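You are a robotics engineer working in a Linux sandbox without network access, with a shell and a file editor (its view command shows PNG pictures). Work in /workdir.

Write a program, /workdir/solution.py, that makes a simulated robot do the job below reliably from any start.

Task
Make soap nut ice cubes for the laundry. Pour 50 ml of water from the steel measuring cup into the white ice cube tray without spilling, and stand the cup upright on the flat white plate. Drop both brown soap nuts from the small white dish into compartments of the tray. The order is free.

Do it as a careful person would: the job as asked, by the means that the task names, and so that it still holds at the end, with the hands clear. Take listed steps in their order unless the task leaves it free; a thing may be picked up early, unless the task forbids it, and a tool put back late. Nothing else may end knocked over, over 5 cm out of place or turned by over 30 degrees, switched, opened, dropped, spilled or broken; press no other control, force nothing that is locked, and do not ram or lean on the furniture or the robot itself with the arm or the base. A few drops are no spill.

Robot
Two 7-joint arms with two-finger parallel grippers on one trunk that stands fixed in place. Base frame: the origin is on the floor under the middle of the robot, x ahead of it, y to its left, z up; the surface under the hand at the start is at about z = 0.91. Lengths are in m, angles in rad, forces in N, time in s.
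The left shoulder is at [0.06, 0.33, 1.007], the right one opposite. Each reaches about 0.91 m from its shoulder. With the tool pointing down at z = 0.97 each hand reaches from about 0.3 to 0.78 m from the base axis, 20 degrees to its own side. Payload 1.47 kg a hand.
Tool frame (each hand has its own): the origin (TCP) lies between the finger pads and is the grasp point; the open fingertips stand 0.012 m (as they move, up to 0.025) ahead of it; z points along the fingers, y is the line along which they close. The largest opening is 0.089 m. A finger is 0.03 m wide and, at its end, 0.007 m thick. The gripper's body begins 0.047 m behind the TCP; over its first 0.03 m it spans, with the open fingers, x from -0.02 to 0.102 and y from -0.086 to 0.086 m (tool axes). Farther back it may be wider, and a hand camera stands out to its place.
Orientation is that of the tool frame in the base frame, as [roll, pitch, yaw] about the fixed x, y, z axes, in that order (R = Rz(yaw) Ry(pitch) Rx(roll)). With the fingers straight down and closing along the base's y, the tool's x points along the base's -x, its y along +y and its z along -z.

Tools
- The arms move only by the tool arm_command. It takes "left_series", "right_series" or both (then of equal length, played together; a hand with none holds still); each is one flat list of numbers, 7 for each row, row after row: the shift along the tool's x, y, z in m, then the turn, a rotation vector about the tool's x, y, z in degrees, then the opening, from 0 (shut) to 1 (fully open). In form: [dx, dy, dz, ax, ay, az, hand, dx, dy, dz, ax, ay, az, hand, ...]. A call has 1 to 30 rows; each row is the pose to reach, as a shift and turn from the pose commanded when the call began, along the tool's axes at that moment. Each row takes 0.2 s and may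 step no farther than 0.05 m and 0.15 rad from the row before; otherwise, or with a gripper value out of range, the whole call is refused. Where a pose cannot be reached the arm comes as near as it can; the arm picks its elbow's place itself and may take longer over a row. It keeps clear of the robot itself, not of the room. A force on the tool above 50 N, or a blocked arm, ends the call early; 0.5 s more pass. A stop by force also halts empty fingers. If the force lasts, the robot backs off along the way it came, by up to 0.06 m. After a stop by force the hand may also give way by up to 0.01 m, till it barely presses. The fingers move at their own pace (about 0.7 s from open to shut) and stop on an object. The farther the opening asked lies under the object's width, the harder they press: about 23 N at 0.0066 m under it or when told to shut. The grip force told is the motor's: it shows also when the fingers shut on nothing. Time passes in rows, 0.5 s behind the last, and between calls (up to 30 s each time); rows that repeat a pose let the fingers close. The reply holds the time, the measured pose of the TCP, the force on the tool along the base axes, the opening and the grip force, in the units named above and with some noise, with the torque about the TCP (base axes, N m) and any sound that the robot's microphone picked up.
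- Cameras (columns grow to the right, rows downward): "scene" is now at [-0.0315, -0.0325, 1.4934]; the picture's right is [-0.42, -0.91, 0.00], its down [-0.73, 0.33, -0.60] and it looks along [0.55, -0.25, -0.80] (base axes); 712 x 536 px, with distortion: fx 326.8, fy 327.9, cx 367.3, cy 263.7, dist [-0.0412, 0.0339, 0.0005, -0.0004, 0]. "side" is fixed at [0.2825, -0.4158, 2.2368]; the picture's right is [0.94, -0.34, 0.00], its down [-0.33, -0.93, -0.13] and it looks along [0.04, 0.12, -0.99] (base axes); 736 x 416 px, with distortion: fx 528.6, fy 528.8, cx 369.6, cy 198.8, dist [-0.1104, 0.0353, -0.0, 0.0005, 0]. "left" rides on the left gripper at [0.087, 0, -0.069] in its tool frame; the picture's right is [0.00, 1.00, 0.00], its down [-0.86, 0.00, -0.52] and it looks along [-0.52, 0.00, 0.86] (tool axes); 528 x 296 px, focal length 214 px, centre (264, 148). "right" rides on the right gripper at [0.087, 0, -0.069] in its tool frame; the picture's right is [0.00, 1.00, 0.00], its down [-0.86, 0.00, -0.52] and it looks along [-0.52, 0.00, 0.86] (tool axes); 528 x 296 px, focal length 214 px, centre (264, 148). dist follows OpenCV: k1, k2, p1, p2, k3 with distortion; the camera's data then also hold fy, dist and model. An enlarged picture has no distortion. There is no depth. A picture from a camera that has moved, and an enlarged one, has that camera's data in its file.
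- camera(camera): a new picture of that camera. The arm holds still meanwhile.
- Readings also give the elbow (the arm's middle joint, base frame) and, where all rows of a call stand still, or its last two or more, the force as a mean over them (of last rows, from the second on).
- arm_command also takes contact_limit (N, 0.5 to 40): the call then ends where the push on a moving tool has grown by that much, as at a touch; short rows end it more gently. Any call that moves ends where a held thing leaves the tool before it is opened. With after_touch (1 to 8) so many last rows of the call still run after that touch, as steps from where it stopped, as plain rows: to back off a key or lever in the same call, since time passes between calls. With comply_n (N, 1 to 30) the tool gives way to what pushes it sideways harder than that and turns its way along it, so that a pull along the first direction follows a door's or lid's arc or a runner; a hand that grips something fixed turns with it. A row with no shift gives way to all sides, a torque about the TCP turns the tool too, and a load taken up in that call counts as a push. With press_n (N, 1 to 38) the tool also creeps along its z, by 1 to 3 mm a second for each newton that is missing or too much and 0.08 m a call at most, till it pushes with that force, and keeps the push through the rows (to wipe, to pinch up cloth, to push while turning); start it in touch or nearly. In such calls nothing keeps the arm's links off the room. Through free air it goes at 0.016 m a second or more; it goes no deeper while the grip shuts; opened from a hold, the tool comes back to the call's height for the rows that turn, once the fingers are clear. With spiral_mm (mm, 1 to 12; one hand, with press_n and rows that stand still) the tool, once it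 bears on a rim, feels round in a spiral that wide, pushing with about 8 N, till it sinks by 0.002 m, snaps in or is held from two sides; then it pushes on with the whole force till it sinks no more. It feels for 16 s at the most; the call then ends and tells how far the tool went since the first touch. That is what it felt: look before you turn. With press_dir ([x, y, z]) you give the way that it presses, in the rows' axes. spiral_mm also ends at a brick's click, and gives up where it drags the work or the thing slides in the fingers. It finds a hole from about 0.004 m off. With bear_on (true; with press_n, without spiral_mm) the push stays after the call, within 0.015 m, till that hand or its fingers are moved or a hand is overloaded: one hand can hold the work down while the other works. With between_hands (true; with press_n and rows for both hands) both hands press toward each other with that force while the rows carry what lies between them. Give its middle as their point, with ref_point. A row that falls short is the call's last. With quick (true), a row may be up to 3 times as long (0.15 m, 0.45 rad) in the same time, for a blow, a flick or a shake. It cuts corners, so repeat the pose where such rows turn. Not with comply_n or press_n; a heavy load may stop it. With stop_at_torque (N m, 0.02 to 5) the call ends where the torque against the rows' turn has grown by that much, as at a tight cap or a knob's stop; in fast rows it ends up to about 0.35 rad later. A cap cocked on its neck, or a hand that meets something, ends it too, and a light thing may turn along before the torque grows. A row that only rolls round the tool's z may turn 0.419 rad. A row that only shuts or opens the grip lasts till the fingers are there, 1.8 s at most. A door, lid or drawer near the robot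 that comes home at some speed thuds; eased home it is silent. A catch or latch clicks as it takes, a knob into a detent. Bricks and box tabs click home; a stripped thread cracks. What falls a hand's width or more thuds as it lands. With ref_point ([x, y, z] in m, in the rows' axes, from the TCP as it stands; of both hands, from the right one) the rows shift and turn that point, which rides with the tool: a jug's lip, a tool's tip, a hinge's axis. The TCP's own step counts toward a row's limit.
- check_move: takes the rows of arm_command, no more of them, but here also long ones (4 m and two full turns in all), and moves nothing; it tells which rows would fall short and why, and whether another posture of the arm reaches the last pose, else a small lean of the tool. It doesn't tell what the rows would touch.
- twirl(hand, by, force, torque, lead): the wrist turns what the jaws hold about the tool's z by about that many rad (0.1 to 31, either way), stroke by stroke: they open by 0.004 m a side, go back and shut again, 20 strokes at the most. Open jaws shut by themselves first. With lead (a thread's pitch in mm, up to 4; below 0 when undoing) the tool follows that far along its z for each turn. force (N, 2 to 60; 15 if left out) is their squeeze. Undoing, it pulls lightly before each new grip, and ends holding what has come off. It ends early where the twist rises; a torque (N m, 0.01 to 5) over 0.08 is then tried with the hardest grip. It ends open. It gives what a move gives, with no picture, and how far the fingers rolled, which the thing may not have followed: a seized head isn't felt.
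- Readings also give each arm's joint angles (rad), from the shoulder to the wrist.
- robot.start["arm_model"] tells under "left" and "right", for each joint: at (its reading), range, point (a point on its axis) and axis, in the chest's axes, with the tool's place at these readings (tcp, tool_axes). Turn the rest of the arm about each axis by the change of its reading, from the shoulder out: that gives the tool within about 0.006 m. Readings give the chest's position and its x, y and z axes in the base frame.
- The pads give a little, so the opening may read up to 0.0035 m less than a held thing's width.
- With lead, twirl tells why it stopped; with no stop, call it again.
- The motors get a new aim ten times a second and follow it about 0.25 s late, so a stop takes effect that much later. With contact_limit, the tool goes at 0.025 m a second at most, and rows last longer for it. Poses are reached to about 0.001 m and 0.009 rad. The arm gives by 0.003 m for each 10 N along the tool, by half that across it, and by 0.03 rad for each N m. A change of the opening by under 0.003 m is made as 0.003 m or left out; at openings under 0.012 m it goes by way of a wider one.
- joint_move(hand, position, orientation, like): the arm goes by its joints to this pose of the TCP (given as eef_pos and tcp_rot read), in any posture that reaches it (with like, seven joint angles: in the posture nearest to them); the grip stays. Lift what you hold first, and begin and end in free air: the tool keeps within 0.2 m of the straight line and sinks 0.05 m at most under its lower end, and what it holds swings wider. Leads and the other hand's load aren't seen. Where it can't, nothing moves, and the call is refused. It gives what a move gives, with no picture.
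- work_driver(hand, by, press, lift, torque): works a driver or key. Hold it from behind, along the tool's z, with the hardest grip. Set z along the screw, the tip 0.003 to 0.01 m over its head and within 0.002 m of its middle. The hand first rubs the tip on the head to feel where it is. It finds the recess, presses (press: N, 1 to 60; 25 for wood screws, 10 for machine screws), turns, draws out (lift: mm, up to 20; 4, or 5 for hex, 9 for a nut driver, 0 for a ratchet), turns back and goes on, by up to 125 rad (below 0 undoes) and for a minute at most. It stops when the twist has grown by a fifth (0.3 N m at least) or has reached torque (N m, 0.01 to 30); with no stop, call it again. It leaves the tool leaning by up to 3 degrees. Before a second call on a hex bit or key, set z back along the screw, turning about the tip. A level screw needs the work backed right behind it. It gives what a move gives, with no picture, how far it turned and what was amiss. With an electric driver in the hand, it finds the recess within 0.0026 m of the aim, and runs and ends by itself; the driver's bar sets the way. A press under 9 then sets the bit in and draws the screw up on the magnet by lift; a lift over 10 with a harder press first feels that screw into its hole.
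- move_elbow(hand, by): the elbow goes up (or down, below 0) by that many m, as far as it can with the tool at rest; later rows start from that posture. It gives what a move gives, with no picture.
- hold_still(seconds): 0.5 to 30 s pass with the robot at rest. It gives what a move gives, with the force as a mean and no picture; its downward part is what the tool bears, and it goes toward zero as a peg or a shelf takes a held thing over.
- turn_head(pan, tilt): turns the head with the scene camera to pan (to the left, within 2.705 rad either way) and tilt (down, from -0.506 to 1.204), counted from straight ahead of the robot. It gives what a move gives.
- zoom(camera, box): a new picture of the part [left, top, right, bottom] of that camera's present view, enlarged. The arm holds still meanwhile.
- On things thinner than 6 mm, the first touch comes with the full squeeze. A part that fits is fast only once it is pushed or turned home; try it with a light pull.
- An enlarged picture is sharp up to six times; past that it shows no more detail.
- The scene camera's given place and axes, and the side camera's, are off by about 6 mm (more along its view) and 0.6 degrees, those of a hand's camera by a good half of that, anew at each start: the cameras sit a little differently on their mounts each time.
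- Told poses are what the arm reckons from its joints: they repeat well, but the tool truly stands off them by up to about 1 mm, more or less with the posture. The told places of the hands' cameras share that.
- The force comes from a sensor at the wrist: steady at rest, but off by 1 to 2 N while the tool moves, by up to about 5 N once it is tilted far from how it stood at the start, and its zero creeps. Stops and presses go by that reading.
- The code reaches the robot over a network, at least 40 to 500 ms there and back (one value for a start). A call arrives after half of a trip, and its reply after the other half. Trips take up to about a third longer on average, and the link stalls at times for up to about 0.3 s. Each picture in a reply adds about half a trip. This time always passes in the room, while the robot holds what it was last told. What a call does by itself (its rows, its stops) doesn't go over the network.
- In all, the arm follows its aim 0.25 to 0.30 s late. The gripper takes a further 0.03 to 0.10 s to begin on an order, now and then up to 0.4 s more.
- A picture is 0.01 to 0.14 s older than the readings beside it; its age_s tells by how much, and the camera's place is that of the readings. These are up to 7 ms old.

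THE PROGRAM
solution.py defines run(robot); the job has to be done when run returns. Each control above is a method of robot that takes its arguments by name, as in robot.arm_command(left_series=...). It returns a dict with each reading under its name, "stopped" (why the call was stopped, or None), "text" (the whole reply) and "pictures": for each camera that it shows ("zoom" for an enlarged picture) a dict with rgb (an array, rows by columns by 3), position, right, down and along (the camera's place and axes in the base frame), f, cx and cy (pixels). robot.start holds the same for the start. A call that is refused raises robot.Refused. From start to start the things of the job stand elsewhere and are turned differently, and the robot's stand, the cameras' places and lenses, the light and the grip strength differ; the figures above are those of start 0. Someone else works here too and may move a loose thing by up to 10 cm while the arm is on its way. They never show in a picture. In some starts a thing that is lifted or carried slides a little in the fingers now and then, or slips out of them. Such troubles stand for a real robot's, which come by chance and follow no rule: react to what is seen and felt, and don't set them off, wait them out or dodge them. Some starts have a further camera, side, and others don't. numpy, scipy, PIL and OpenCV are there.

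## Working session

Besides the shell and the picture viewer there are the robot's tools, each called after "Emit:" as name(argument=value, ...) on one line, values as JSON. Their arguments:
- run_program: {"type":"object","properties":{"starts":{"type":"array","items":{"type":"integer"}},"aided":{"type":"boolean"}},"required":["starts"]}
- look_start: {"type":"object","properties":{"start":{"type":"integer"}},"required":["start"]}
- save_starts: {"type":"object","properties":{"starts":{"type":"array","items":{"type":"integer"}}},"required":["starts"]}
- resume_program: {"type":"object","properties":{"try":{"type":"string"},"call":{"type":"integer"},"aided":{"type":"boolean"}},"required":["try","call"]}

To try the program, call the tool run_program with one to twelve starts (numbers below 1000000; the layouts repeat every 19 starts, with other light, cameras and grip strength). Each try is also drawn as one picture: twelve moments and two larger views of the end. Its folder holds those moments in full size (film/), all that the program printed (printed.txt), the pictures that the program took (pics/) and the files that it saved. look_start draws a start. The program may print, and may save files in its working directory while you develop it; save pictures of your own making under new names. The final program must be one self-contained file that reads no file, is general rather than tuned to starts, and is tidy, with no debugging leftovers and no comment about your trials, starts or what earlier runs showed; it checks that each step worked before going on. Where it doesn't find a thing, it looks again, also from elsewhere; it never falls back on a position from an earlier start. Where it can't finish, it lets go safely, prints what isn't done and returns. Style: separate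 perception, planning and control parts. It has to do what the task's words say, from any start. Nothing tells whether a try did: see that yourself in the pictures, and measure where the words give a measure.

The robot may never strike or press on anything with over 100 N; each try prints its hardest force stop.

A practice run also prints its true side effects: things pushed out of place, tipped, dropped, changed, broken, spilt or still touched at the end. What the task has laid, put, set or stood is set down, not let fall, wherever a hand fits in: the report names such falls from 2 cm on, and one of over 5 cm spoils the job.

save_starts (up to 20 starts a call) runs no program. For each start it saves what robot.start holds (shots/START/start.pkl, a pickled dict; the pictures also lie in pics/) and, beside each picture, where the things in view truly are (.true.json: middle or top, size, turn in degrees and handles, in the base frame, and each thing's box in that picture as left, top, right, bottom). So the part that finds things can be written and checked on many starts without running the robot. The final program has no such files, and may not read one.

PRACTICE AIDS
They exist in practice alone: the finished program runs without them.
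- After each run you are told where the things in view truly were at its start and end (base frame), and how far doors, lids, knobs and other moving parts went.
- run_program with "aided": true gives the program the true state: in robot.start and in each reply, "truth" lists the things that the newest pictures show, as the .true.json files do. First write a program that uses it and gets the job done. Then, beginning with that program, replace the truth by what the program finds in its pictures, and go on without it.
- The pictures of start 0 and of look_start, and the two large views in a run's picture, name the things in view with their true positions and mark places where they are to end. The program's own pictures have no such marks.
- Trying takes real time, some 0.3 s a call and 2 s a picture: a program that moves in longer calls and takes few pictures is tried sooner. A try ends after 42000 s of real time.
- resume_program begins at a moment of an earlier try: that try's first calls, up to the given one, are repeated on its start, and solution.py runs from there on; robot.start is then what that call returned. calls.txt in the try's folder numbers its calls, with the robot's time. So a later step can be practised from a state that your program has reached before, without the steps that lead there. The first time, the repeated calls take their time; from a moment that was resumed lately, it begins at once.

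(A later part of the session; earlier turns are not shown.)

```bash
cd /workdir && cat src/d_ctrl.py
```

```text
# ------------------------------------------------------------------------------------------
# Control
# ------------------------------------------------------------------------------------------

SPLASH = 2.0              # ml that stay on the cup's lip and the tray's top
WATER_SLACK = 6.0         # a smaller lack isn't made up for
SURVEY = [((0.46, -0.25, 1.24), 0, 28), ((0.40, -0.33, 1.15), -75, 45),   # TCP, yaw, lean (degrees)
          ((0.42, -0.22, 1.09), -20, 5), ((0.38, -0.28, 1.13), 70, 15)]
SURVEY_SHIFTS = [(0.0, 0.0, 0.0), (-0.05, 0.07, 0.02), (0.03, -0.03, 0.05)]


class Slipped(Failure):
    """The held thing has left the fingers."""


class Hand:
    """One arm's commands and its latest readings."""

    def __init__(self, robot, side):
        self.robot, self.side = robot, side
        self.read(robot.start)
        self.opening = min(self.width, FULL_OPENING)

    def read(self, reply):
        self.pose = Pose(np.array(reply[f"{self.side}_eef_pos"]),
                         Rotation.from_euler("xyz", reply[f"{self.side}_tcp_rot"]).as_matrix())
        self.joints = np.array(reply[f"{self.side}_joint angles"])
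        self.width = reply[f"{self.side}_width"]
        return reply["stopped"] if "stopped" in reply else None

    def send(self, poses, **options):
        """Run rows through these poses; returns why they were stopped, or None."""
        while poses:
            poses = line(self.pose, poses[0], 0.048, 0.145) + list(poses[1:])   # the arm may lag a little
            rows, back = [], self.pose.inverse()
            for pose in poses[:30]:
                step = back * pose
                rows += [*step.p, *np.degrees(rotation_vector(step.R)), self.opening / FULL_OPENING]
            stopped = self.read(self.robot.arm_command(
                **{f"{self.side}_series": [float(number) for number in rows]}, **options))
            if stopped and "left the tool" in stopped:
                raise Slipped(stopped)
            if stopped:
                return stopped
            poses = poses[30:]
        return None

    def move(self, poses):
        """Go through these poses and come to rest at the last."""
        stopped = self.send([*poses, poses[-1]])
        if stopped:
            raise Failure(stopped)
        if np.linalg.norm(self.pose.p - poses[-1].p) > 0.006 or self.pose.angle_to(poses[-1]) > 0.05:
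            raise Failure("the arm fell short of its aim")

    def go(self, pose, step=0.04):
        self.move(line(self.pose, pose, step))

    def rise(self, height):
        self.go(self.pose.shifted(height * UP), step=0.015)

    def feel(self, pose):
        """Go slowly toward pose; returns how far short of it a touch stopped the hand."""
        self.send(line(self.pose, pose, step=0.005), contact_limit=3.0)
        return float(np.linalg.norm(self.pose.p - pose.p))

    def grip(self, opening):
        self.opening = opening
        self.send([self.pose] * 2)

    def wait(self, seconds):
        self.read(self.robot.hold_still(seconds=seconds))

    def travel(self, route):
        self.opening = route.opening
        self.move(route.rows)
        if route.staging is not None:
            stopped = self.read(self.robot.joint_move(
                hand=self.side, position=route.staging.p.tolist(), like=route.posture.tolist(),
                orientation=Rotation.from_matrix(route.staging.R).as_euler("xyz").tolist()))
            if stopped:
                raise Failure(stopped)
            self.move(route.last_rows)


class Job:
    """The steps of the job. The right hand does them all; the left one makes room."""

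    def __init__(self, robot):
        self.robot = robot
        start = robot.start
        self.chest = Pose(np.array(start["chest position"]), nearest_rotation(np.transpose(start["chest axes"])))
        self.hand, self.arm = Hand(robot, "right"), Arm(start["arm_model"]["right"], self.chest)
        self.start_pose = self.hand.pose
        # Until they have been seen, the wall and the things at the back are taken to be close.
        self.scene = Scene(wall=self.arm.shoulder[1] - 0.22, back=0.66)
        self.mount = upright(np.zeros(3))
        self.first_views = []
        self.hold = None            # set while the cup is in the hand
        self.refuge = None          # the last free place at which the cup in the hand could stand
        self.filled = []            # cells with a nut
        self.poured = 0.0
        self.unchecked = None       # the last pour and the ml before it, till the level is seen again

    # Looking and getting about

    def look(self):
        reply = self.robot.camera(camera="right")
        blockers = [self.hand.pose.apply(body) for body in finger_bodies(self.hand.width)]
        if self.hold:
            blockers.append(self.held_cup.apply(cup_points(0.0)[:-2] * [1.1, 1.1, 1.0]))
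        return View(reply["pictures"]["right"], self.mount, blockers)

    def zoom_on_cup(self, rim):
        """An enlarged picture of the part of the view in which a cup with this rim would be."""
        lens = View(self.robot.start["pictures"]["right"], self.mount)
        lens.camera = self.hand.pose * self.start_pose.inverse() * lens.camera
        pixels = lens.project(rim + ring(CUP_RADIUS + 0.008, 24)[0])
        size = np.array(lens.free.shape[::-1])
        box = [*np.clip(pixels.min(0), 0, size - 40), *np.clip(pixels.max(0), 40, size)]
        reply = self.robot.zoom(camera="right", box=[int(edge) for edge in box])
        return View(reply["pictures"]["zoom"], self.mount)

    def take_first(self, options):
        """Travel the route of the first option (route, ...) that the robot accepts; returns the option."""
        for option in options:
            try:
                self.hand.travel(option[0])
                return option
            except self.robot.Refused:
                if len(option[0].rows) > 1:   # the hand has moved, so the other routes are stale
                    raise Failure("a joint move was refused") from None
        return None

    def reach(self, goals, opening=FULL_OPENING):
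        """Bring the empty hand to the first of goals that it can get to."""
        options = ((route, goal) for goal in goals
                   for route in routes(self.arm, self.scene, self.hand.joints, goal, opening))
        taken = self.take_first(options)
        if taken is None:
            raise Failure("the hand can't get to where it is needed")
        return taken[1]

    def park_left_arm(self):
        left = Hand(self.robot, "left")
        shoulder = Arm(self.robot.start["arm_model"]["left"], self.chest).shoulder
        swing = 0.35 - bearing(left.pose.p - shoulder)
        left.go(Pose(at_height(shoulder + 0.3 * heading(0.35), COUNTER_Z + 0.31), turn(UP * swing) @ left.pose.R))

    def survey_views(self, shift=(0.0, 0.0, 0.0)):
        views = []
        for place, yaw, lean in SURVEY:
            self.reach([Pose(np.add(place, shift), tool_rotation(np.radians(yaw), np.radians(lean)))])
            views.append(self.look())
        return views

    def survey(self):
        """Learn the camera's mount and where the wall and the things are."""
        self.park_left_arm()
        views = []
        for shift in SURVEY_SHIFTS:
            latest = self.survey_views(shift)
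            views += latest
            self.first_views = self.first_views or latest
            self.mount, agreeing = calibrate(views)
            found = [find_wall(latest), *(find_white(outline, latest) for outline in (TRAY, DISH, PLATE)),
                     find_cup(latest, WORK_AREA)]
            if agreeing >= 40 and all(thing is not None for thing in found):
                wall, tray, dish, plate, rim = found
                self.scene = Scene(wall, plate.p[0] + PLATE_RADIUS + 0.015, tray, dish, plate,
                                   upright(rim, find_handle(latest, rim)[0]))
                return
        raise Failure("the things of the job weren't all found")

    def update(self, outline, view):
        """Take over the place that a view shows for the tray, dish or plate; tells whether it does."""
        pose = find_white(outline, [view], getattr(self.scene, outline.name))
        if pose is not None:
            setattr(self.scene, outline.name, pose)
        return pose is not None

    def look_down_on(self, outline):
        """A view from straight above the tray, dish or plate, wherever it may have been moved."""
        for shift in SURVEY_SHIFTS:
            for _ in range(2):
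                last = getattr(self.scene, outline.name)
                self.reach(viewpoints_above(last.p + [-0.03, 0, 0], 0.25))
                view = self.look()
                if not self.update(outline, view):
                    break
                if level_distance(last.p, getattr(self.scene, outline.name).p) < 0.015:
                    return view
            setattr(self.scene, outline.name, find_white(outline, self.survey_views(shift)) or last)
        raise Failure(f"the {outline.name} can't be found")

    # The nuts

    def count_nuts(self):
        """Note which cells hold a nut; returns the nuts that lie on top of the tray."""
        self.filled, loose = nuts_at_tray(self.look_down_on(TRAY), self.scene.tray)
        return loose

    def nuts_in_dish(self, view):
        return nuts_in_round(view, self.scene.dish, DISH_RADIUS, DISH_FLOOR)

    def stray_nuts(self):
        """Look for a nut that is neither in the dish nor in the tray."""
        on_plate = nuts_in_round(self.look_down_on(PLATE), self.scene.plate, PLATE_RADIUS, PLATE_FLOOR)
        if on_plate and level_distance(self.scene.cup.p, self.scene.plate.p) > PLATE_RADIUS:
            return on_plate

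        def bare(points):
            above = points.reshape(-1, 3) + [0, 0, 0.012]
            return self.scene.clearance(above).reshape(points.shape[:2]) > -0.002

        spot = new_spot(self.first_views, self.survey_views(), bare)
        return [] if spot is None else [spot]

    def pick_nut(self, nuts):
        """Take the nut nearest to the tray; tells whether it is in the fingers."""
        hand = self.hand
        nut, *others = sorted(nuts, key=lambda nut: level_distance(nut, self.scene.tray.p))
        hovers = [grasp.shifted(0.06 * UP) for grasp in nut_grasps(self.scene, nut, others)]
        grasp = self.reach(hovers, NUT_OPENING).shifted(-0.06 * UP)
        if level_distance(nut, self.scene.dish.p) < DISH_RADIUS:
            view = self.look()
            seen = self.nuts_in_dish(view) if self.update(DISH, view) else []
            near = [other for other in seen if level_distance(other, nut) < 0.006]
            if not near:
                return False
            grasp = grasp.shifted(at_height(near[0] - nut, 0.0))
        hand.go(grasp.shifted(0.03 * UP))
        short = hand.feel(grasp)
        if short > 0.001:
            hand.rise(0.0015)
        if short < 0.008:
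            hand.grip(0.0)
        held = short < 0.008 and NUT_RADIUS < hand.width < 3 * NUT_RADIUS
        if not held:
            hand.grip(NUT_OPENING)
            hand.rise(0.05)
        return held

    def drop_nut(self):
        """Carry the nut in the fingers to an empty cell and let it go just above it."""
        hand, scene = self.hand, self.scene
        hand.rise(max(CARRY_Z + fingertip_reach(0.0) - hand.pose.p[2], 0.005))
        for _ in range(5):
            cell = cell_for_nut(scene.tray, self.filled, hand.pose.p)
            goal = over_cell(scene.tray, cell, CARRY_Z, hand.pose.yaw)
            self.carry_nut(goal)
            if not self.update(TRAY, self.look()):
                self.carry_nut(goal.shifted(0.1 * UP))
                self.update(TRAY, self.look())
            elif level_distance(cell_for_nut(scene.tray, self.filled, cell), cell) < 0.01:
                break
        else:
            raise Failure("the tray can't be found")
        if hand.width < NUT_RADIUS:
            raise Slipped("the nut has left the fingers")
        goal = over_cell(scene.tray, cell_for_nut(scene.tray, self.filled, cell), TRAY_TOP + 0.003, hand.pose.yaw)
        hand.go(Pose(at_height(goal.p, hand.pose.p[2]), goal.R))
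        hand.feel(goal)
        hand.grip(hand.width + 0.014)
        hand.rise(0.04)

    def carry_nut(self, goal):
        here = self.hand.pose
        for lift in (0.0, 0.05):   # over the cup if that is in the way
            via = [here.shifted(lift * UP), goal.shifted(lift * UP)] if lift else []
            rows = lines(here, *via, goal, step=0.025)
            if self.arm.follow(self.hand.joints, rows, self.scene, hand_points(2 * NUT_RADIUS), MOVE_MARGIN) is not None:
                return self.hand.move(rows)
        raise Failure("there is no free way to the tray")

    def move_nuts(self):
        for _ in range(4 * NUT_COUNT):
            loose = self.count_nuts()
            if len(self.filled) >= NUT_COUNT:
                return
            nuts = loose or self.nuts_in_dish(self.look_down_on(DISH)) or self.stray_nuts()
            try:
                if nuts and self.pick_nut(nuts):
                    self.drop_nut()
            except Slipped:
                self.hand.rise(0.04)
        self.count_nuts()
        if len(self.filled) < NUT_COUNT:
            raise Failure(f"only {len(self.filled)} of {NUT_COUNT} soap nuts are in the tray")

    # The cup

    @property
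    def held_cup(self):
        """The pose of the cup in the hand, while the hand holds it upright."""
        cup = self.hand.pose * self.hold.cup
        return upright(cup.p, cup.yaw)

    def close_view_of_cup(self, view):
        """An enlarged picture of the standing cup and its rim, where it was or else nearby."""
        last = self.scene.cup.p
        close = self.zoom_on_cup(last)
        rim = measure_rim(close, last)
        rough = find_cup([view], around(last, 0.12)) if rim is None else None
        if rough is not None:
            close = self.zoom_on_cup(rough)
            rim = measure_rim(close, rough)
        return close, rim

    def inspect_cup(self):
        """Find the standing cup and its handle, from two sides or more; returns the ml in it."""
        views, rims, levels, used, misses = [], [], [], [], 0
        for _ in range(12):
            last = self.scene.cup
            used.append(self.reach(viewpoints_into_cup(last.p, self.hand.pose.yaw, used)).yaw)
            view = self.look()
            close, rim = self.close_view_of_cup(view)
            if rim is None:
                misses += 1
                if misses % 2 == 0:
                    rough = find_cup(self.survey_views(SURVEY_SHIFTS[misses // 2 % 3]), WORK_AREA)
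                    self.scene.cup = last if rough is None else upright(rough, last.yaw)
                continue
            if level_distance(rim, last.p) > 0.006:
                views, rims, levels = [], [], []
            views.append(view)
            rims.append(rim)
            yaw, lead = find_handle(views, rim)
            self.scene.cup = upright(np.mean(rims, axis=0), yaw)
            level = water_in(close, rim) if level_distance(rim, last.p) < 0.03 else None
            like = [other for other in levels if level is not None and abs(other - level) < 3.0]
            if like and lead > (0.08 if abs(wrap(yaw - last.yaw)) < 0.1 else 0.2):
                return float(np.mean(like + [level]))
            levels += [] if level is None else [level]
        raise Failure("the cup can't be found standing upright, or its water can't be seen")

    def cup_unmoved(self):
        """From close to the cup: whether it still stands where it was inspected."""
        view, last = self.look(), self.scene.cup
        if view.sees(last.apply(CUP.points)[None]).mean() < 0.5:
            return True   # out of sight from here, but the hand feels its way
        return search(CUP, [view], around(last.p, 0.005), last.p[2] - CUP.top)[1] > 0.35

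    def slide_cup(self):
        """Slide the cup over the counter to where the hand has room to take it."""
        hand = self.hand
        taken = self.take_first(cup_slides(self.arm, self.scene, hand.joints))
        if taken is None:
            raise Failure("there is no room to take the cup")
        _, (grasp, opening, width), cups = taken
        if not self.cup_unmoved():
            return
        if hand.feel(grasp) < 0.004:
            hand.grip(width - 0.005)
            if abs(hand.width - width) < 0.004:
                hand.move(Hold(hand.pose.inverse() * self.scene.cup, 0.0).tool(cups))
                self.scene.cup = cups[-1]
            hand.grip(opening)
        hand.rise(0.06)

    def take_cup(self, yaw):
        """From above the cup: grasp it across its rim and lift it a little; tells whether that worked."""
        hand = self.hand
        if not self.cup_unmoved():
            return False
        standing = self.scene.cup
        cup, grasp = upright(standing.p, yaw), cup_grasp(standing.p, yaw)
        hand.go(grasp.shifted(0.045 * UP))
        if hand.feel(grasp) < 0.003:
            hand.grip(0.0)
            if abs(hand.width - 2 * CUP_RADIUS) < 0.006:
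                sits = hand.pose.inverse() * cup
                self.hold, self.scene.cup = Hold(Pose(sits.p * [1, 0, 1], sits.R), standing.yaw - yaw), None
                self.refuge = cup
                self.carry(glide(self.held_cup, self.held_cup.p + LOW_LIFT * UP))
                return True
            hand.grip(FULL_OPENING)
        hand.rise(0.06)
        return False

    def check_hold(self):
        """Allow for any slide of the cup; tells whether it is seen to be well in the fingers."""
        if abs(self.hand.width - 2 * CUP_RADIUS) > 0.012:
            raise Slipped("the cup has left the fingers")
        slide = slide_in_fingers(self.zoom_on_cup(self.held_cup.p), self.held_cup)
        if slide is not None and np.linalg.norm(slide) > 0.003:
            self.hold = replace(self.hold, cup=self.hold.cup * upright(slide))
        return slide is not None and self.hold.cup.p[2] < -0.003

    def carry(self, cups):
        self.hand.move(self.hold.tool(cups))

    def set_cup_down(self, floor):
        """Lower the cup till it stands on what is under it, at about this height, and let go."""
        cup = self.held_cup
        self.hand.feel(self.hold.tool([upright(at_height(cup.p, floor + CUP_HEIGHT - 0.008), cup.yaw)])[0])
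        self.release_cup(max(self.held_cup.p[2] - CUP_HEIGHT, floor))

    def release_cup(self, floor):
        cup = self.held_cup
        self.scene.cup = upright(at_height(cup.p, floor + CUP_HEIGHT), cup.yaw + self.hold.handle)
        self.hold = None
        self.hand.grip(FULL_OPENING)
        self.hand.rise(0.06)

    def bring_cup_to_tray(self, pour):
        """Bring the lifted cup to the pouring place; if it slides too far, set it down instead."""
        scene = self.scene
        for _ in range(4):
            legs = self.check_hold() and plan_to_tray(self.arm, scene, self.hand.joints, self.held_cup,
                                                      self.hold, pour, MOVE_MARGIN)
            if not legs:
                break
            low, high = legs
            if level_distance(low[-1].p, self.held_cup.p) > 0.005 or low[-1].angle_to(self.held_cup) > 0.02:
                self.carry(low)
                if scene.is_bare(low[-1].p):
                    self.refuge = upright(at_height(low[-1].p, CUP.top), low[-1].yaw)
                if not self.check_hold():
                    break
            self.carry(high)
            self.find_under_cup(TRAY)
            if not self.check_hold():
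                break
            place = pouring_place(scene.tray, self.held_cup.yaw)
            if level_distance(place.p, self.held_cup.p) < 0.015:
                self.carry(glide(self.held_cup, place.p))
                return True
        self.return_cup()
        return False

    def return_cup(self):
        """Set the cup down at the last free place that it came by."""
        cup, refuge = self.held_cup, self.refuge
        if level_distance(cup.p, refuge.p) > 0.01:
            up = glide(cup, at_height(cup.p, CARRY_Z + CUP_HEIGHT))
            self.carry(up + glide(up[-1], at_height(refuge.p, up[-1].p[2]), wrap(refuge.yaw - cup.yaw)))
        self.set_cup_down(refuge.p[2] - CUP_HEIGHT)

    def find_under_cup(self, outline):
        """Update the place of the tray or the plate with the cup in hand, from higher up if need be."""
        cup = self.held_cup
        for rise in (0.0, 0.08, 0.18):
            if rise:
                self.carry(glide(self.held_cup, cup.p + rise * UP))
            if self.update(outline, self.look()):
                if rise:
                    self.carry(glide(self.held_cup, cup.p))
                return
        raise Failure(f"the {outline.name} can't be found")

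    def tip_cup(self, pour):
        for stroke in pour.strokes(self.held_cup, self.hold):
            self.carry(stroke)

    def stand_cup_on_plate(self):
        for _ in range(4):
            self.check_hold()
            cups = plan_to_plate(self.arm, self.scene, self.hand.joints, self.held_cup, self.hold, MOVE_MARGIN)
            if cups is None:
                raise Failure("there is no free way to the plate")
            self.carry(cups)
            self.find_under_cup(PLATE)
            self.check_hold()
            if level_distance(self.scene.plate.p, self.held_cup.p) < 0.012:
                return self.set_cup_down(PLATE_FLOOR)
        raise Failure("the plate doesn't stay in its place")

    def cup_on_plate(self):
        cup = self.scene.cup
        if level_distance(cup.p, self.scene.plate.p) > PLATE_RADIUS:
            return False
        self.look_down_on(PLATE)
        return level_distance(cup.p, self.scene.plate.p) < 0.025

    def next_pour(self, water):
        """Count what the last pour has taken from the cup; returns the pour for the rest, or None."""
        extra = 0.0
        if self.unchecked:
            pour, before = self.unchecked
            self.poured += (before - water) * WATER_WANTED / (WATER_WANTED + SPLASH)
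            self.unchecked = None
            # A cup that kept too much has hung back in the fingers, and may do so again.
            extra = float(np.clip((pour.end - tilt_keeping(water)) / 2, 0.0, 0.04))
        lack = WATER_WANTED - self.poured
        if lack < WATER_SLACK or water < 3.0:
            return None
        return Pour(tilt_keeping(water), tilt_keeping(water - lack * (1 + SPLASH / WATER_WANTED)) + extra)

    def pour_water(self):
        """Pour and stand the cup on the plate, till the level in it shows that enough has run out."""
        for _ in range(12):
            water = self.inspect_cup()
            pour = self.next_pour(water)
            if pour is None and self.cup_on_plate():
                return
            taken = self.take_first(cup_hovers(self.arm, self.scene, self.hand.joints, pour))
            try:
                if taken is None:
                    self.slide_cup()
                elif self.take_cup(taken[1]) and (pour is None or self.bring_cup_to_tray(pour)):
                    if pour:
                        self.unchecked = pour, water
                        self.tip_cup(pour)
                    self.stand_cup_on_plate()
                    self.hand.wait(2.0)
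            except Slipped:
                self.let_go()
        raise Failure("the cup couldn't be poured and stood on the plate")

    # Ending

    def put_cup_away(self):
        """Right the cup in the hand and stand it on the plate, else where it came by, else on the spot."""
        for way in (self.stand_cup_on_plate, self.return_cup, lambda: self.set_cup_down(COUNTER_Z)):
            if self.hold is None or self.hand.width < CUP_RADIUS:
                break
            try:
                cup = self.held_cup
                if cup.angle_to(self.hand.pose * self.hold.cup) > 0.05:
                    righted = upright(at_height(cup.p, CARRY_Z + CUP_HEIGHT + 0.01), cup.yaw)
                    self.hand.move(line(self.hand.pose, self.hold.tool([righted])[0], 0.01, 0.1))
                way()
            except (Failure, self.robot.Refused):
                continue
        if self.hold:
            self.release_cup(COUNTER_Z)

    def let_go(self):
        """Set down whatever is in the hand, and take the hand up out of the way."""
        hand = self.hand
        if self.hold:
            return self.put_cup_away()
        if hand.opening == 0.0 and hand.width > NUT_RADIUS:
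            hand.feel(Pose(at_height(hand.pose.p, COUNTER_Z + fingertip_reach(0.0)), hand.pose.R))
        hand.grip(max(NUT_OPENING, hand.opening if hand.opening < 0.05 else FULL_OPENING))
        hand.rise(0.05)

    def clear_hand(self):
        place, yaw, lean = SURVEY[0]
        self.reach([Pose(np.array(place), tool_rotation(np.radians(yaw), np.radians(lean)))])


def run(robot):
    job = Job(robot)

    def attempt(step):
        """Returns what went wrong in a step, after letting go, or None."""
        try:
            step()
            return None
        except (Failure, robot.Refused) as trouble:
            try:
                job.let_go()
            except (Failure, robot.Refused):
                pass
            return str(trouble)

    trouble = attempt(job.survey) and attempt(job.survey)
    if trouble:
        print(f"Nothing is done: {trouble}.")
        return
    attempt(job.move_nuts)
    water_trouble = attempt(job.pour_water) and attempt(job.pour_water)
    nut_trouble = attempt(job.move_nuts)   # also checks that the nuts are still in their cells
    attempt(job.clear_hand)
    print(f"Soap nuts in the tray: {len(job.filled)}. Water poured: about {job.poured:.0f} ml.")
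    if nut_trouble:
        print(f"Not done: dropping both soap nuts into the tray ({nut_trouble}).")
    if water_trouble:
        print(f"Not done: pouring {WATER_WANTED:.0f} ml and standing the cup on the plate ({water_trouble}).")
    elif abs(job.poured - WATER_WANTED) > 2 * WATER_SLACK:
        print(f"Not done: the water in the tray is not {WATER_WANTED:.0f} ml.")
```

```bash
cd /workdir && cat src/b_percep.py
```

```text
# ------------------------------------------------------------------------------------------
# Perception
# ------------------------------------------------------------------------------------------

NUT_GRID = 0.001


class View:
    """A picture of the hand's camera, and where it was taken from.

    mount is the camera's true pose in the frame that the robot tells; each group of
    points in blockers (base frame) is a convex body that hides what lies behind it."""

    def __init__(self, picture, mount, blockers=()):
        self.rgb = picture["rgb"].astype(np.float32)
        self.focal, self.centre = picture["f"], np.array([picture["cx"], picture["cy"]]) - 0.5
        axes = np.column_stack([picture["right"], picture["down"], picture["along"]])
        self.told = Pose(np.array(picture["position"]), nearest_rotation(axes))
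        self.camera = self.told * mount
        grey = self.rgb.mean(2)
        self.shade = np.log(grey + 0.1 * np.percentile(grey, 95) + 1)
        self.free = np.zeros(grey.shape, np.uint8)
        self.free[2:-2, 2:-2] = 1
        for body in blockers:
            cv2.fillConvexPoly(self.free, cv2.convexHull(self.project(body).round().astype(np.int32)), 0)

    def project(self, points):
        local = self.camera.inverse().apply(points)
        return self.centre + self.focal * local[..., :2] / np.maximum(local[..., 2:], 1e-3)

    def sample(self, image, points, smooth=cv2.INTER_CUBIC):
        """The image's values at a two-dimensional array of points."""
        pixels = self.project(points).astype(np.float32)
        return cv2.remap(image, pixels[..., 0], pixels[..., 1], smooth, borderMode=cv2.BORDER_REPLICATE)

    def sees(self, points):
        return self.sample(self.free, points, cv2.INTER_NEAREST) > 0


def meet_plane(eye, through, z):
    """Where the rays from eye through these points reach the height z."""
    return eye + (through - eye) * ((z - eye[2]) / (through[..., 2:] - eye[2]))


def grid(low, high, z, step):
    """Level grid of points; its rows go along x and its columns along y."""
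    x, y = np.meshgrid(np.arange(low[0], high[0], step), np.arange(low[1], high[1], step), indexing="ij")
    return np.stack([x, y, np.full_like(x, z)], -1)


def around(point, reach):
    return point[:2] - reach, point[:2] + reach


def grid_around(point, reach, z, step):
    return grid(*around(point, reach), z, step)


def small_pose(numbers):
    return Pose(np.asarray(numbers[:3]), turn(numbers[3:]))


def counter_matches(first, second):
    """Pairs of points at which two views put the same patch of the counter's grain."""
    half, slack, points = 14, 14, grid(*WORK_AREA, COUNTER_Z, 0.0015)
    grains, usable = [], True
    for view in (first, second):
        shade = view.sample(view.shade, points)
        grains.append(cv2.GaussianBlur(shade, (0, 0), 1.0) - cv2.GaussianBlur(shade, (0, 0), 5.0))
        red, green, _ = np.moveaxis(cv2.GaussianBlur(view.sample(view.rgb, points), (0, 0), 2.0), -1, 0)
        usable = usable & view.sees(points) & (red > 1.2 * green)
    usable = ndimage.minimum_filter(usable, 2 * half + 5)
    pairs, edge = [], half + slack
    for i in range(edge, points.shape[0] - edge, 10):
        for j in range(edge, points.shape[1] - edge, 10):
            if not usable[i, j]:
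                continue
            score = cv2.matchTemplate(grains[1][i - edge:i + edge + 1, j - edge:j + edge + 1],
                                      grains[0][i - half:i + half + 1, j - half:j + half + 1],
                                      cv2.TM_CCOEFF_NORMED)
            a, b = np.unravel_index(score.argmax(), score.shape)
            if score[a, b] > 0.5 and 0 < min(a, b) and max(a, b) < 2 * slack:
                shift = [a + peak_offset(score[a - 1:a + 2, b]), b + peak_offset(score[a, b - 1:b + 2])]
                pairs.append([points[i, j], points[i, j] + np.r_[np.subtract(shift, slack) * 0.0015, 0]])
    return np.reshape(pairs, (-1, 2, 3))


def peak_offset(three):
    return 0.5 * (three[0] - three[2]) / min(three[0] - 2 * three[1] + three[2], -1e-9)


def calibrate(views):
    """Find the camera's mount by which the views agree on the counter; the views take it on.

    Returns the mount and the number of patches that it brings together."""
    numbers, agreeing = np.zeros(6), 0
    for tolerance in (0.003, 0.0007):
        sights = []
        for first, second in combinations(views, 2):
            pairs = counter_matches(first, second)
            sights.append([(view.told, view.camera.inverse().apply(pairs[:, k]))
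                           for k, view in enumerate((first, second))])

        def gaps(numbers):
            def place(told, local):
                camera = told * small_pose(numbers)
                return meet_plane(camera.p, camera.apply(local), COUNTER_Z)[:, :2]
            return np.vstack([place(*a) - place(*b) for a, b in sights])

        def misfit(numbers):
            return np.r_[gaps(numbers).ravel(), numbers * np.repeat([0.05, 0.03], 3)]

        numbers = optimize.least_squares(misfit, numbers, loss="cauchy", f_scale=tolerance).x
        agreeing = int((np.linalg.norm(gaps(numbers), axis=1) < 0.0012).sum())
        for view in views:
            view.camera = view.told * small_pose(numbers)
    return small_pose(numbers), agreeing


def find_wall(views):
    """The y at which the dark counter ends at the light wall on the right, or None."""
    points = grid((0.33, -0.9), (0.6, -0.42), COUNTER_Z, 0.002)
    rise, seen = 0.0, 0.0
    for view in views:
        sees = ndimage.minimum_filter(view.sees(points), 9)
        slope = ndimage.gaussian_filter1d(view.sample(view.shade, points), 1.5, axis=1, order=1)
        rise, seen = rise + (np.tanh(-slope / 0.06) * sees).sum(0), seen + sees.sum(0)
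    score = rise / np.maximum(seen, points.shape[0])
    peaks = np.flatnonzero((score == ndimage.maximum_filter1d(score, 9)) & (score > 0.5))
    return float(points[0, peaks[-1], 1]) if len(peaks) else None


@dataclass(frozen=True)
class Outline:
    """The edges of a thing's top, in its own frame: points, and normals from light to dark.

    Of a shiny thing's edge, either side may be the lighter."""
    name: str
    top: float
    points: np.ndarray
    normals: np.ndarray
    yaws: tuple = (0.0,)
    shiny: bool = False


def ring(radius, count=120):
    normals = heading(np.linspace(0, 2 * np.pi, count, endpoint=False))
    return radius * normals, normals


def frame(middle, size, corner, spacing):
    """Points and outward normals along the sides of a rectangle, without its corners."""
    points, normals = [], []
    for across, along in ((0, 1), (1, 0)):
        half = size[along] / 2 - corner
        for side, offset in product((-1, 1), np.linspace(-half, half, int(2 * half / spacing) + 1)):
            normals.append(side * np.eye(3)[across])
            points.append(middle + normals[-1] * size[across] / 2 + np.eye(3)[along] * offset)
    return np.array(points), np.array(normals)


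CELLS = np.array([[(i - 3) * CELL_PITCH[0], (j - 0.5) * CELL_PITCH[1], 0.0]
                  for i in range(7) for j in range(2)])


def tray_edges():
    border = frame(np.zeros(3), TRAY_SIZE, 0.012, 0.003)
    cells = [frame(cell, CELL_SIZE, 0.005, 0.008) for cell in CELLS]
    return (np.vstack([border[0]] + [points for points, _ in cells]),
            np.vstack([border[1]] + [-normals for _, normals in cells]))


TRAY = Outline("tray", TRAY_TOP, *tray_edges(), yaws=tuple(np.radians(np.arange(0, 180, 2))))
PLATE = Outline("plate", PLATE_TOP, *ring(PLATE_RADIUS))
DISH = Outline("dish", DISH_TOP, *ring(DISH_RADIUS))
CUP = Outline("cup", COUNTER_Z + CUP_HEIGHT, *ring(CUP_RADIUS), shiny=True)


def edge_field(views, points, either_way, faint=0.03):
    """Sum over the views of the direction from light to dark (complex), and how many see each point.

    With either_way the angles are doubled, so that opposite directions count alike."""
    field, seen = 0.0, 0.0
    for view in views:
        shade = view.sample(view.shade, points)
        fall = -(ndimage.gaussian_filter(shade, 1.0, order=(1, 0))
                 + 1j * ndimage.gaussian_filter(shade, 1.0, order=(0, 1)))
        direction = fall / np.hypot(np.abs(fall), faint)
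        sees = ndimage.minimum_filter(view.sees(points), 5)
        field, seen = field + sees * (direction ** 2 if either_way else direction), seen + sees
    return field, seen


def search(outline, views, area, rise=0.0, step=0.002):
    """The pose within area at which the views show the outline best, and a score up to 1.

    rise is the height over the counter of what the thing stands on."""
    size = int(np.linalg.norm(outline.points, axis=1).max() / step) + 2
    points = grid(np.subtract(area[0], size * step), np.add(area[1], size * step), outline.top + rise, step)
    field, seen = edge_field(views, points, outline.shiny)
    layers = np.dstack([field.real, field.imag]).astype(np.float32)
    best = (None, 0.0)
    for yaw in outline.yaws:
        R = turn(UP * yaw)
        i, j = (np.round(outline.points @ R.T / step).astype(int) + size).T[:2]
        normals = ((outline.normals @ R.T) @ [1, 1j, 0]) ** (2 if outline.shiny else 1)
        template = np.zeros((2 * size + 1, 2 * size + 1, 3), np.float32)
        np.add.at(template, (i, j), np.column_stack([normals.real, normals.imag, np.ones(len(i))]))
        count = cv2.matchTemplate(seen.astype(np.float32), template[..., 2], cv2.TM_CCORR)
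        least = 0.4 * len(i) * min(len(views), 3)
        score = cv2.matchTemplate(layers, template[..., :2], cv2.TM_CCORR) / np.maximum(count, least)
        a, b = np.unravel_index(score.argmax(), score.shape)
        if score[a, b] > best[1]:
            best = upright(points[a + size, b + size], yaw), float(score[a, b])
    return best


def fit(outline, view, pose, reach):
    """Shift and turn pose till the outline lies on the view's edges, looking this far for them."""
    pixel = np.linalg.norm(pose.p - view.camera.p) / view.focal
    step, width = pixel / 3, 0.8 * pixel
    offsets = np.arange(-reach - 3 * width, reach + 3 * width, step)
    lanes = pose.apply(outline.points[:, None] + outline.normals[:, None] * offsets[:, None])
    fall = -ndimage.gaussian_filter1d(view.sample(view.shade, lanes), width / step, axis=1, order=1)
    peak = np.where(np.abs(offsets) <= reach, fall, -np.inf).argmax(1)
    seen = view.sees(lanes)[:, np.abs(offsets) <= 0.002].all(1)
    found = lanes[np.arange(len(lanes)), peak][seen]
    if seen.mean() < 0.2:
        return pose

    def moved(numbers):
        return pose * upright([*numbers[:2], 0.0], numbers[2] if len(outline.yaws) > 1 else 0.0)

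    def misfit(numbers):
        return ((moved(numbers).inverse().apply(found) - outline.points[seen]) * outline.normals[seen]).sum(1)

    return moved(optimize.least_squares(misfit, np.zeros(3), loss="cauchy", f_scale=width / 2).x)


def find_white(outline, views, last=None):
    """The pose of the tray, the dish or the plate, or None. last is where it was seen before."""
    pose, score = search(outline, views, WORK_AREA if last is None else around(last.p, 0.12))
    if last is not None:
        unmoved, unmoved_score = search(replace(outline, yaws=(last.yaw,)), views, around(last.p, 0.006))
        if unmoved_score > score - 0.05:
            pose, score = unmoved, unmoved_score
    if score < 0.6:
        return None
    if len(views) == 1:
        for reach in (0.004, 0.002):
            pose = fit(outline, views[0], pose, reach)
    return pose


def find_cup(views, area):
    """Roughly where the rim of an upright cup is, on the counter or on something flat, or None."""
    best, best_score = None, 0.35
    for floor in (COUNTER_Z, PLATE_FLOOR, PLATE_TOP, TRAY_TOP):
        pose, score = search(CUP, views, area, floor - COUNTER_Z)
        score -= 2 * (floor - COUNTER_Z)
        if score > best_score:
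            best, best_score = pose.p, score
    return best


def rim_scores(view, rims, blur):
    """How clearly an enlarged picture shows an upright cup's rim at each of rims, from 0 to about 1.

    The rim has two circles of edges, its outline and the step inside it, with none next to them."""
    fall = (ndimage.gaussian_filter(view.shade, 0.8, order=(0, 1))
            + 1j * ndimage.gaussian_filter(view.shade, 0.8, order=(1, 0)))
    field = view.free * (fall / np.hypot(np.abs(fall), 0.02)) ** 2
    layers = cv2.GaussianBlur(np.dstack([field.real, field.imag]).astype(np.float32), (0, 0), blur)
    middle, circle = rims.mean(0), ring(1.0, 90)[0]
    outline = view.project(middle + CUP_RADIUS * circle) @ [1, 1j]
    normals = -np.exp(2j * np.angle(np.roll(outline, -1) - np.roll(outline, 1)))
    scores = 0.0
    for radius, depth, weight in ((0.04, 0.0, 1.0), (0.0412, 0.0, -0.7),
                                  (0.0377, 0.0029, 1.0), (0.0365, 0.0029, -0.7)):
        edge = radius * circle - depth * UP
        through = meet_plane(view.camera.p, middle + edge, middle[2])
        shown = (depth == 0) | (level_distance(through, middle) < CUP_RADIUS - 0.0007)
        values = view.sample(layers, rims[:, None] + edge[shown], cv2.INTER_LINEAR)
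        scores += weight * (values[..., 0] @ normals.real[shown] + values[..., 1] @ normals.imag[shown])
    return scores / len(circle)


def lattice(*spans):
    """All combinations of the values from low to high, for each (low, high, step) of spans."""
    return np.array(list(product(*(np.arange(low, high + step / 2, step) for low, high, step in spans))))


def measure_rim(view, rough):
    """The middle of the rim of a standing cup in an enlarged picture, or None."""
    rim, ray = rough, rough - view.camera.p
    axes = np.array([[1, 0, 0], [0, 1, 0], 1.5 * ray / ray[2]])
    for reach, step, blur in ((0.007, 0.0005, 1.5), (0.001, 0.0001, 1.0)):
        rims = rim + lattice(*[(-reach, reach, step)] * 2, (-reach, reach, 2 * step)) @ axes
        scores = rim_scores(view, rims, blur)
        rim = rims[scores.argmax()]
    return rim if scores.max() > 0.6 else None


def slide_in_fingers(view, expected):
    """How far the upright cup in the fingers is from the pose expected, in its axes, or None.

    The water's edge looks like a rim that has slid far down, so a long slide needs a higher score."""
    slides = lattice((-0.009, 0.009, 0.0004), (-0.0016, 0.0016, 0.0004), (-0.04, 0.006, 0.001))
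    scores = rim_scores(view, expected.apply(slides), 1.0) + 4 * np.minimum(slides[:, 2], 0)
    return slides[scores.argmax()] * [1, 0, 1] if scores.max() > 0.3 else None


def find_handle(views, rim):
    """The direction of the handle of the cup with this rim, and its lead over any other direction."""
    points = grid_around(rim, HANDLE_REACH + 0.01, rim[2], 0.001)
    field, seen = edge_field(views, points, either_way=True, faint=0.012)
    yaws = np.radians(np.arange(360))
    middle = rim + heading(yaws)[:, None] * np.arange(0.046, HANDLE_REACH - 0.012, 0.001)[:, None]
    sides = []
    for side in (-1, 1):
        edge = middle + heading(yaws + side * np.pi / 2)[:, None] * HANDLE_WIDTH / 2
        i, j, _ = np.moveaxis(np.round((edge - points[0, 0]) / 0.001).astype(int), -1, 0)
        agreement = (field[i, j] * -np.exp(-2j * yaws)[:, None]).real
        sides.append(agreement.sum(1) / np.maximum(seen[i, j].sum(1), 0.6 * i.shape[1]))
    score = np.min(sides, axis=0)
    best = yaws[score.argmax()]
    return float(wrap(best)), float(score.max() - score[np.abs(wrap(yaws - best)) > 0.4].max())


def water_in(view, rim):
    """The ml in an upright cup, from the line on its far wall below which the wall looks blue.

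    That line lies 0.8 mm under the surface. Returns None if no such line stands out."""
    depths = np.arange(0.008, CUP_DEPTH + 0.003, 0.0001)
    around = bearing(rim - view.camera.p) + np.linspace(-1.2, 1.2, 120)
    wall = rim + heading(around) * 0.036 - depths[:, None, None] * UP
    red, green, blue = np.moveaxis(view.sample(view.rgb, wall).clip(0, 255) + 10, -1, 0)
    step = ndimage.gaussian_filter1d(np.log((green + blue) / (2 * red)), 5, axis=0, order=1,
                                     mode="nearest").mean(1)
    line_at = step.argmax()
    elsewhere = step[np.abs(depths - depths[line_at]) > 0.002].max()
    if step[line_at] < 1.4 * elsewhere:
        return None
    return 1e6 * np.pi * CUP_INNER_RADIUS ** 2 * (CUP_DEPTH - depths[line_at] + 0.0008)


def nuts_on_white(view, points, inside):
    """The middles of the nuts in a grid of points, of which inside marks those over a white thing."""
    usable = inside & view.sees(points)
    if not usable.any():
        return []
    red, _, blue = np.moveaxis(view.sample(view.rgb, points), -1, 0)
    red, blue = red / np.percentile(red[usable], 70), blue / np.percentile(blue[usable], 70)
    brown = usable & (blue < 0.62 * red)
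    mask = ndimage.binary_fill_holes(brown | (usable & (blue < 0.22)))
    labels, count = ndimage.label(ndimage.binary_opening(mask, iterations=2))
    nuts = []
    for part in (labels == k for k in range(1, count + 1)):
        spot = points[part]
        middle, area = spot.mean(0), len(spot) * NUT_GRID ** 2
        if brown[part].mean() < 0.25 or not 0.8e-4 < area < 9e-4:
            continue
        if area < 4.8e-4:
            nuts.append(middle)
        else:   # two nuts that touch
            side = (spot - middle) @ np.linalg.svd(spot - middle, full_matrices=False)[2][0] > 0
            nuts += [spot[side].mean(0), spot[~side].mean(0)]
    return nuts


def nuts_in_round(view, thing, radius, floor):
    """The nuts in the dish or on the plate."""
    points = grid_around(thing.p, radius, floor + NUT_RADIUS, NUT_GRID)
    return nuts_on_white(view, points, level_distance(meet_plane(view.camera.p, points, thing.p[2]), thing.p)
                         < radius - 0.005)


def nuts_at_tray(view, tray):
    """The middles of the cells that hold a nut, one for each nut, and the nuts that lie on top."""
    points = grid_around(tray.p, TRAY_SIZE[0] / 2, COUNTER_Z + 0.003 + NUT_RADIUS, NUT_GRID)
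    on_top = tray.inverse().apply(meet_plane(view.camera.p, points, TRAY_TOP))
    cells, filled, loose = tray.apply(CELLS), [], []
    for nut in nuts_on_white(view, points, (np.abs(on_top[..., :2]) < TRAY_SIZE / 2 - 0.003).all(-1)):
        cell = cells[level_distance(cells, nut).argmin()]
        if (np.abs((nut - cell) @ tray.R)[:2] < CELL_SIZE / 2 - 0.001).all():
            filled.append(cell)
        else:
            loose.append(meet_plane(view.camera.p, nut, TRAY_TOP + NUT_RADIUS))
    return filled, loose


def new_spot(earlier, later, bare):
    """Where a thing of a nut's size has turned up on the counter between like pictures, or None.

    bare tells of points whether the counter is free there."""
    points = grid(*WORK_AREA, COUNTER_Z + NUT_RADIUS, 0.002)
    change, seen = 0.0, 0.0
    for first, second in zip(earlier, later):
        sees = ndimage.minimum_filter(first.sees(points) & second.sees(points), 5)
        before, after = (np.log(view.sample(view.rgb, points).clip(0, 255) + 12) for view in (first, second))
        difference = cv2.GaussianBlur(after - before, (0, 0), 0.8)
        difference -= np.median(difference[sees], axis=0)
        change, seen = change + sees * np.minimum(np.abs(difference).mean(-1), 0.3), seen + sees
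    change = change / np.maximum(seen, 2)
    score = (cv2.GaussianBlur(change, (0, 0), 3.0) - 1.5 * cv2.GaussianBlur(change, (0, 0), 9.0)) * bare(points)
    return points[np.unravel_index(score.argmax(), score.shape)] if score.max() > 0.03 else None
```

```bash
cd /workdir && cat src/z_exp.py src/z_log.py build.sh mkexp.sh; ls
```

```text
# ---- experiment: variants of the pour, then a dump of the known rest ----
V = {}
def pouring_place(tray, yaw):
    V["tray"] = tray
    return upright(at_height(tray.p - heading(yaw) * (CUP_RADIUS + V["setback"]), CARRY_Z + CUP_HEIGHT), yaw)
def carries_to_tray(scene, cup):
    yaw = scene.tray.yaw % np.pi + np.radians(V["side"]); spin = wrap(yaw - cup.yaw)
    goal, gate = pouring_place(scene.tray, yaw), cup.p
    for point in np.linspace(cup.p, at_height(goal.p, cup.p[2]), 40):
        if scene.clearance(point + ring(CUP_RADIUS + 0.012, 24)[0] - CUP_HEIGHT * UP).min() < PLAN_MARGIN: break
        gate = point
    low = glide(cup, gate, spin); up = glide(low[-1], at_height(gate, goal.p[2]))
    yield low, up + glide(up[-1], goal.p)
_WALL = np.vstack([ring(0.038, 48)[0] - d * UP for d in np.linspace(0.002, CUP_HEIGHT, 26)])
def _strokes(self, cup, hold):
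    load = np.vstack([hold.load, hold.cup.apply(_WALL)])
    def tipped(tilt):
        R = cup.R @ turn([0.0, tilt, 0.0])
        pose = Pose(cup.apply([CUP_RADIUS, 0, 0]) - R[:, 0] * CUP_RADIUS, R)
        P = hold.tool([pose])[0].apply(load)
        rise = TRAY_TOP + V["clear"] - P[:, 2].min()
        while V["low"] and box_distance(P + (rise - 0.0005) * UP, V["tray"].shifted(-UP), [*TRAY_SIZE / 2, 1.0]).min() > V["clear"] \
                and P[:, 2].min() + rise > COUNTER_Z + 0.008:
            rise -= 0.0005
        return pose.shifted((rise + V.get("extra", 0)) * UP)
    def ramp(start, stop, pace):
        return list(np.linspace(start, stop, int(abs(stop - start) / pace) + 2)[1:])
    ready = max(self.onset - V.get("ahead", 0.24), 0.05)
    tilts = (ramp(0.0, ready, 0.065) + [ready] * 2, ramp(ready, self.end, V["pace"]), [self.end] * V.get("dwell", 4) + ramp(self.end, ready, 0.135), ramp(ready, 0.0, 0.1))
    out = [[tipped(t) for t in stroke] for stroke in tilts]; out[-1].append(cup)
    return out
Pour.strokes = _strokes
def held_level(job):
    out = []
    for _ in range(2):
        view = job.zoom_on_cup(job.held_cup.p)
        rims = job.held_cup.apply(lattice((-.003, .003, .0002), (-.002, .002, .0002), (-.003, .003, .0003)))
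        out.append(water_in(view, rims[rim_scores(view, rims, 1.0).argmax()]) or -99)
    return np.round(out, 1)
def run(robot):
    V.update(VARIANTS[STARTS[robot.start["pictures"]["scene"]["f"]]]); print(V)
    job = Job(robot); job.survey(); scene = job.scene
    water = job.inspect_cup(); pour = job.next_pour(water)
    lip = pouring_place(scene.tray, scene.tray.yaw % np.pi + np.radians(V["side"])).apply([CUP_RADIUS, 0, 0]); lip[2] = TRAY_TOP + 0.01
    left = Hand(robot, "left")
    if WATCH:
        arm = Arm(robot.start["arm_model"]["left"], job.chest)
        left.read(robot.hold_still(seconds=0.5))
        goal = viewpoint(lip, 0.3, scene.tray.yaw % np.pi - np.pi - 0.3, np.radians(80))
        try: left.travel(next(routes(arm, scene, left.joints, goal, FULL_OPENING)))
        except Failure as e: print(e)
    taken = job.take_first(cup_hovers(job.arm, scene, job.hand.joints, pour))
    assert job.take_cup(taken[1]) and job.bring_cup_to_tray(pour)
    before = held_level(job)
    ready, over, back, up = pour.strokes(job.held_cup, job.hold)
    job.carry(ready)
    T = job.hold.tool
    print("lag", round(job.hand.pose.angle_to(T(ready)[-1]), 4), "step", round(T(over)[0].angle_to(T(ready)[-1]), 4))
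    if WATCH:
        job.hand.send(T(over), **({"quick": True} if V["pace"] > 0.145 else {}))
        for k in range(6): robot.zoom(camera="left", box=[264 - 88, 148 - 58, 264 + 88, 148 + 41])
        job.carry(back)
    else:
        job.hand.send(T(over + back), **({"quick": True} if V["pace"] > 0.145 else {}))
    job.carry(up); job.hand.wait(1.0)
    after = held_level(job)
    print("water", round(water, 1), "onset/end", np.round(np.degrees([pour.onset, pour.end])), "held", before, "->", after, "lip over tray", round(over[-1].apply([CUP_RADIUS, 0, 0])[2] - TRAY_TOP, 4))
    job.carry(glide(job.held_cup, job.held_cup.p + 0.02 * UP))
    job.carry(glide(job.held_cup, np.array([0.38, -0.40, job.held_cup.p[2]]), wrap(-job.held_cup.yaw)))
    cup = job.held_cup
    def tipped(t):
        R = cup.R @ turn([0.0, t, 0.0]); return Pose(at_height(cup.apply([CUP_RADIUS, 0, 0]), 0.975 + 0.04 * max(1 - t, 0)) - R[:, 0] * CUP_RADIUS, R)
    job.carry([tipped(t) for t in list(np.linspace(0, 1.85, 16)) + [1.85] * 10])


def _fmt(x):
    if isinstance(x, Pose): return f"({x.p[0]:.4f},{x.p[1]:.4f},{x.p[2]:.4f}|{np.degrees(x.yaw):.0f})"
    if isinstance(x, np.ndarray): return str(np.round(x, 4).tolist())
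    if isinstance(x, (float, np.floating)): return f"{x:.4f}"
    if isinstance(x, Pour): return f"Pour({np.degrees(x.onset):.1f},{np.degrees(x.end):.1f})"
    if isinstance(x, Outline): return x.name
    if isinstance(x, (list, tuple)): return "[" + ",".join(_fmt(y) for y in x[:4]) + "]"
    if isinstance(x, (View, Route, Job, Hand)): return ""
    return str(x)[:60]


_LOG, _N = [], [0]
def _wrap(owner, name, args=True):
    f = owner[name] if isinstance(owner, dict) else getattr(owner, name)
    def g(*a, **k):
        try:
            r = f(*a, **k)
        except Exception as e:
            _LOG.append(f"{name} RAISED {type(e).__name__} {e}"); raise
        _LOG.append(f"{name}({' '.join(_fmt(x) for x in a).strip() if args else ''}) {_fmt(r) if r is not None else ''}")
        return r
    if isinstance(owner, dict): owner[name] = g
    else: setattr(owner, name, g)
for _n in ("calibrate", "find_wall", "find_cup", "measure_rim", "find_handle", "water_in", "slide_in_fingers", "nuts_at_tray", "nuts_in_round", "new_spot"):
    _wrap(globals(), _n, False)
for _n in ("survey", "pick_nut", "drop_nut", "move_nuts", "inspect_cup", "cup_unmoved", "slide_cup", "take_cup", "check_hold", "set_cup_down",
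           "bring_cup_to_tray", "tip_cup", "stand_cup_on_plate", "cup_on_plate", "pour_water", "let_go", "return_cup", "next_pour"):
    _wrap(Job, _n)
_wrap(Hand, "feel")
_upd = Job.update
def _update(self, o, v):
    r = _upd(self, o, v); _LOG.append(f"update {o.name} {r} {_fmt(getattr(self.scene, o.name))}"); return r
Job.update = _update
_grip = Hand.grip
def _g(self, o):
    _grip(self, o); _LOG.append(f"grip {o:.3f} -> {self.width:.4f} at {_fmt(self.pose)}")
Hand.grip = _g
_run = run
def run(robot):
    try:
        _run(robot)
    finally:
        open("log.txt", "w").write("\n".join(_LOG) + "\n")
#!/bin/bash
cat src/a_base.py src/b_percep.py src/c_plan.py src/d_ctrl.py "$@" > solution.py && python3 -c "import ast;ast.parse(open('solution.py').read())"
# mkexp.sh WATCH 'list of variant dicts' start...
W=$1; VAR=$2; shift; shift
ST=$(python3 - "$@" <<'P'
import sys,pickle
print({pickle.load(open(f'/workdir/shots/{s}/start.pkl','rb'))['pictures']['scene']['f']:k for k,s in enumerate(sys.argv[1:])})
P
)
echo $ST
(cat src/a_base.py src/b_percep.py src/c_plan.py src/d_ctrl.py src/z_exp.py; echo "WATCH=$W"; echo "VARIANTS=$VAR"; echo "STARTS=$ST") > solution.py
build.sh
dev.py
exp2.py
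exp3.py
exp4.py
lib0.py
lib1.py
mk2.sh
mk3.sh
mkexp.sh
mkset.py
mont.py
pics
runs
shots
solution.py
src
start0
v
vis.py
```

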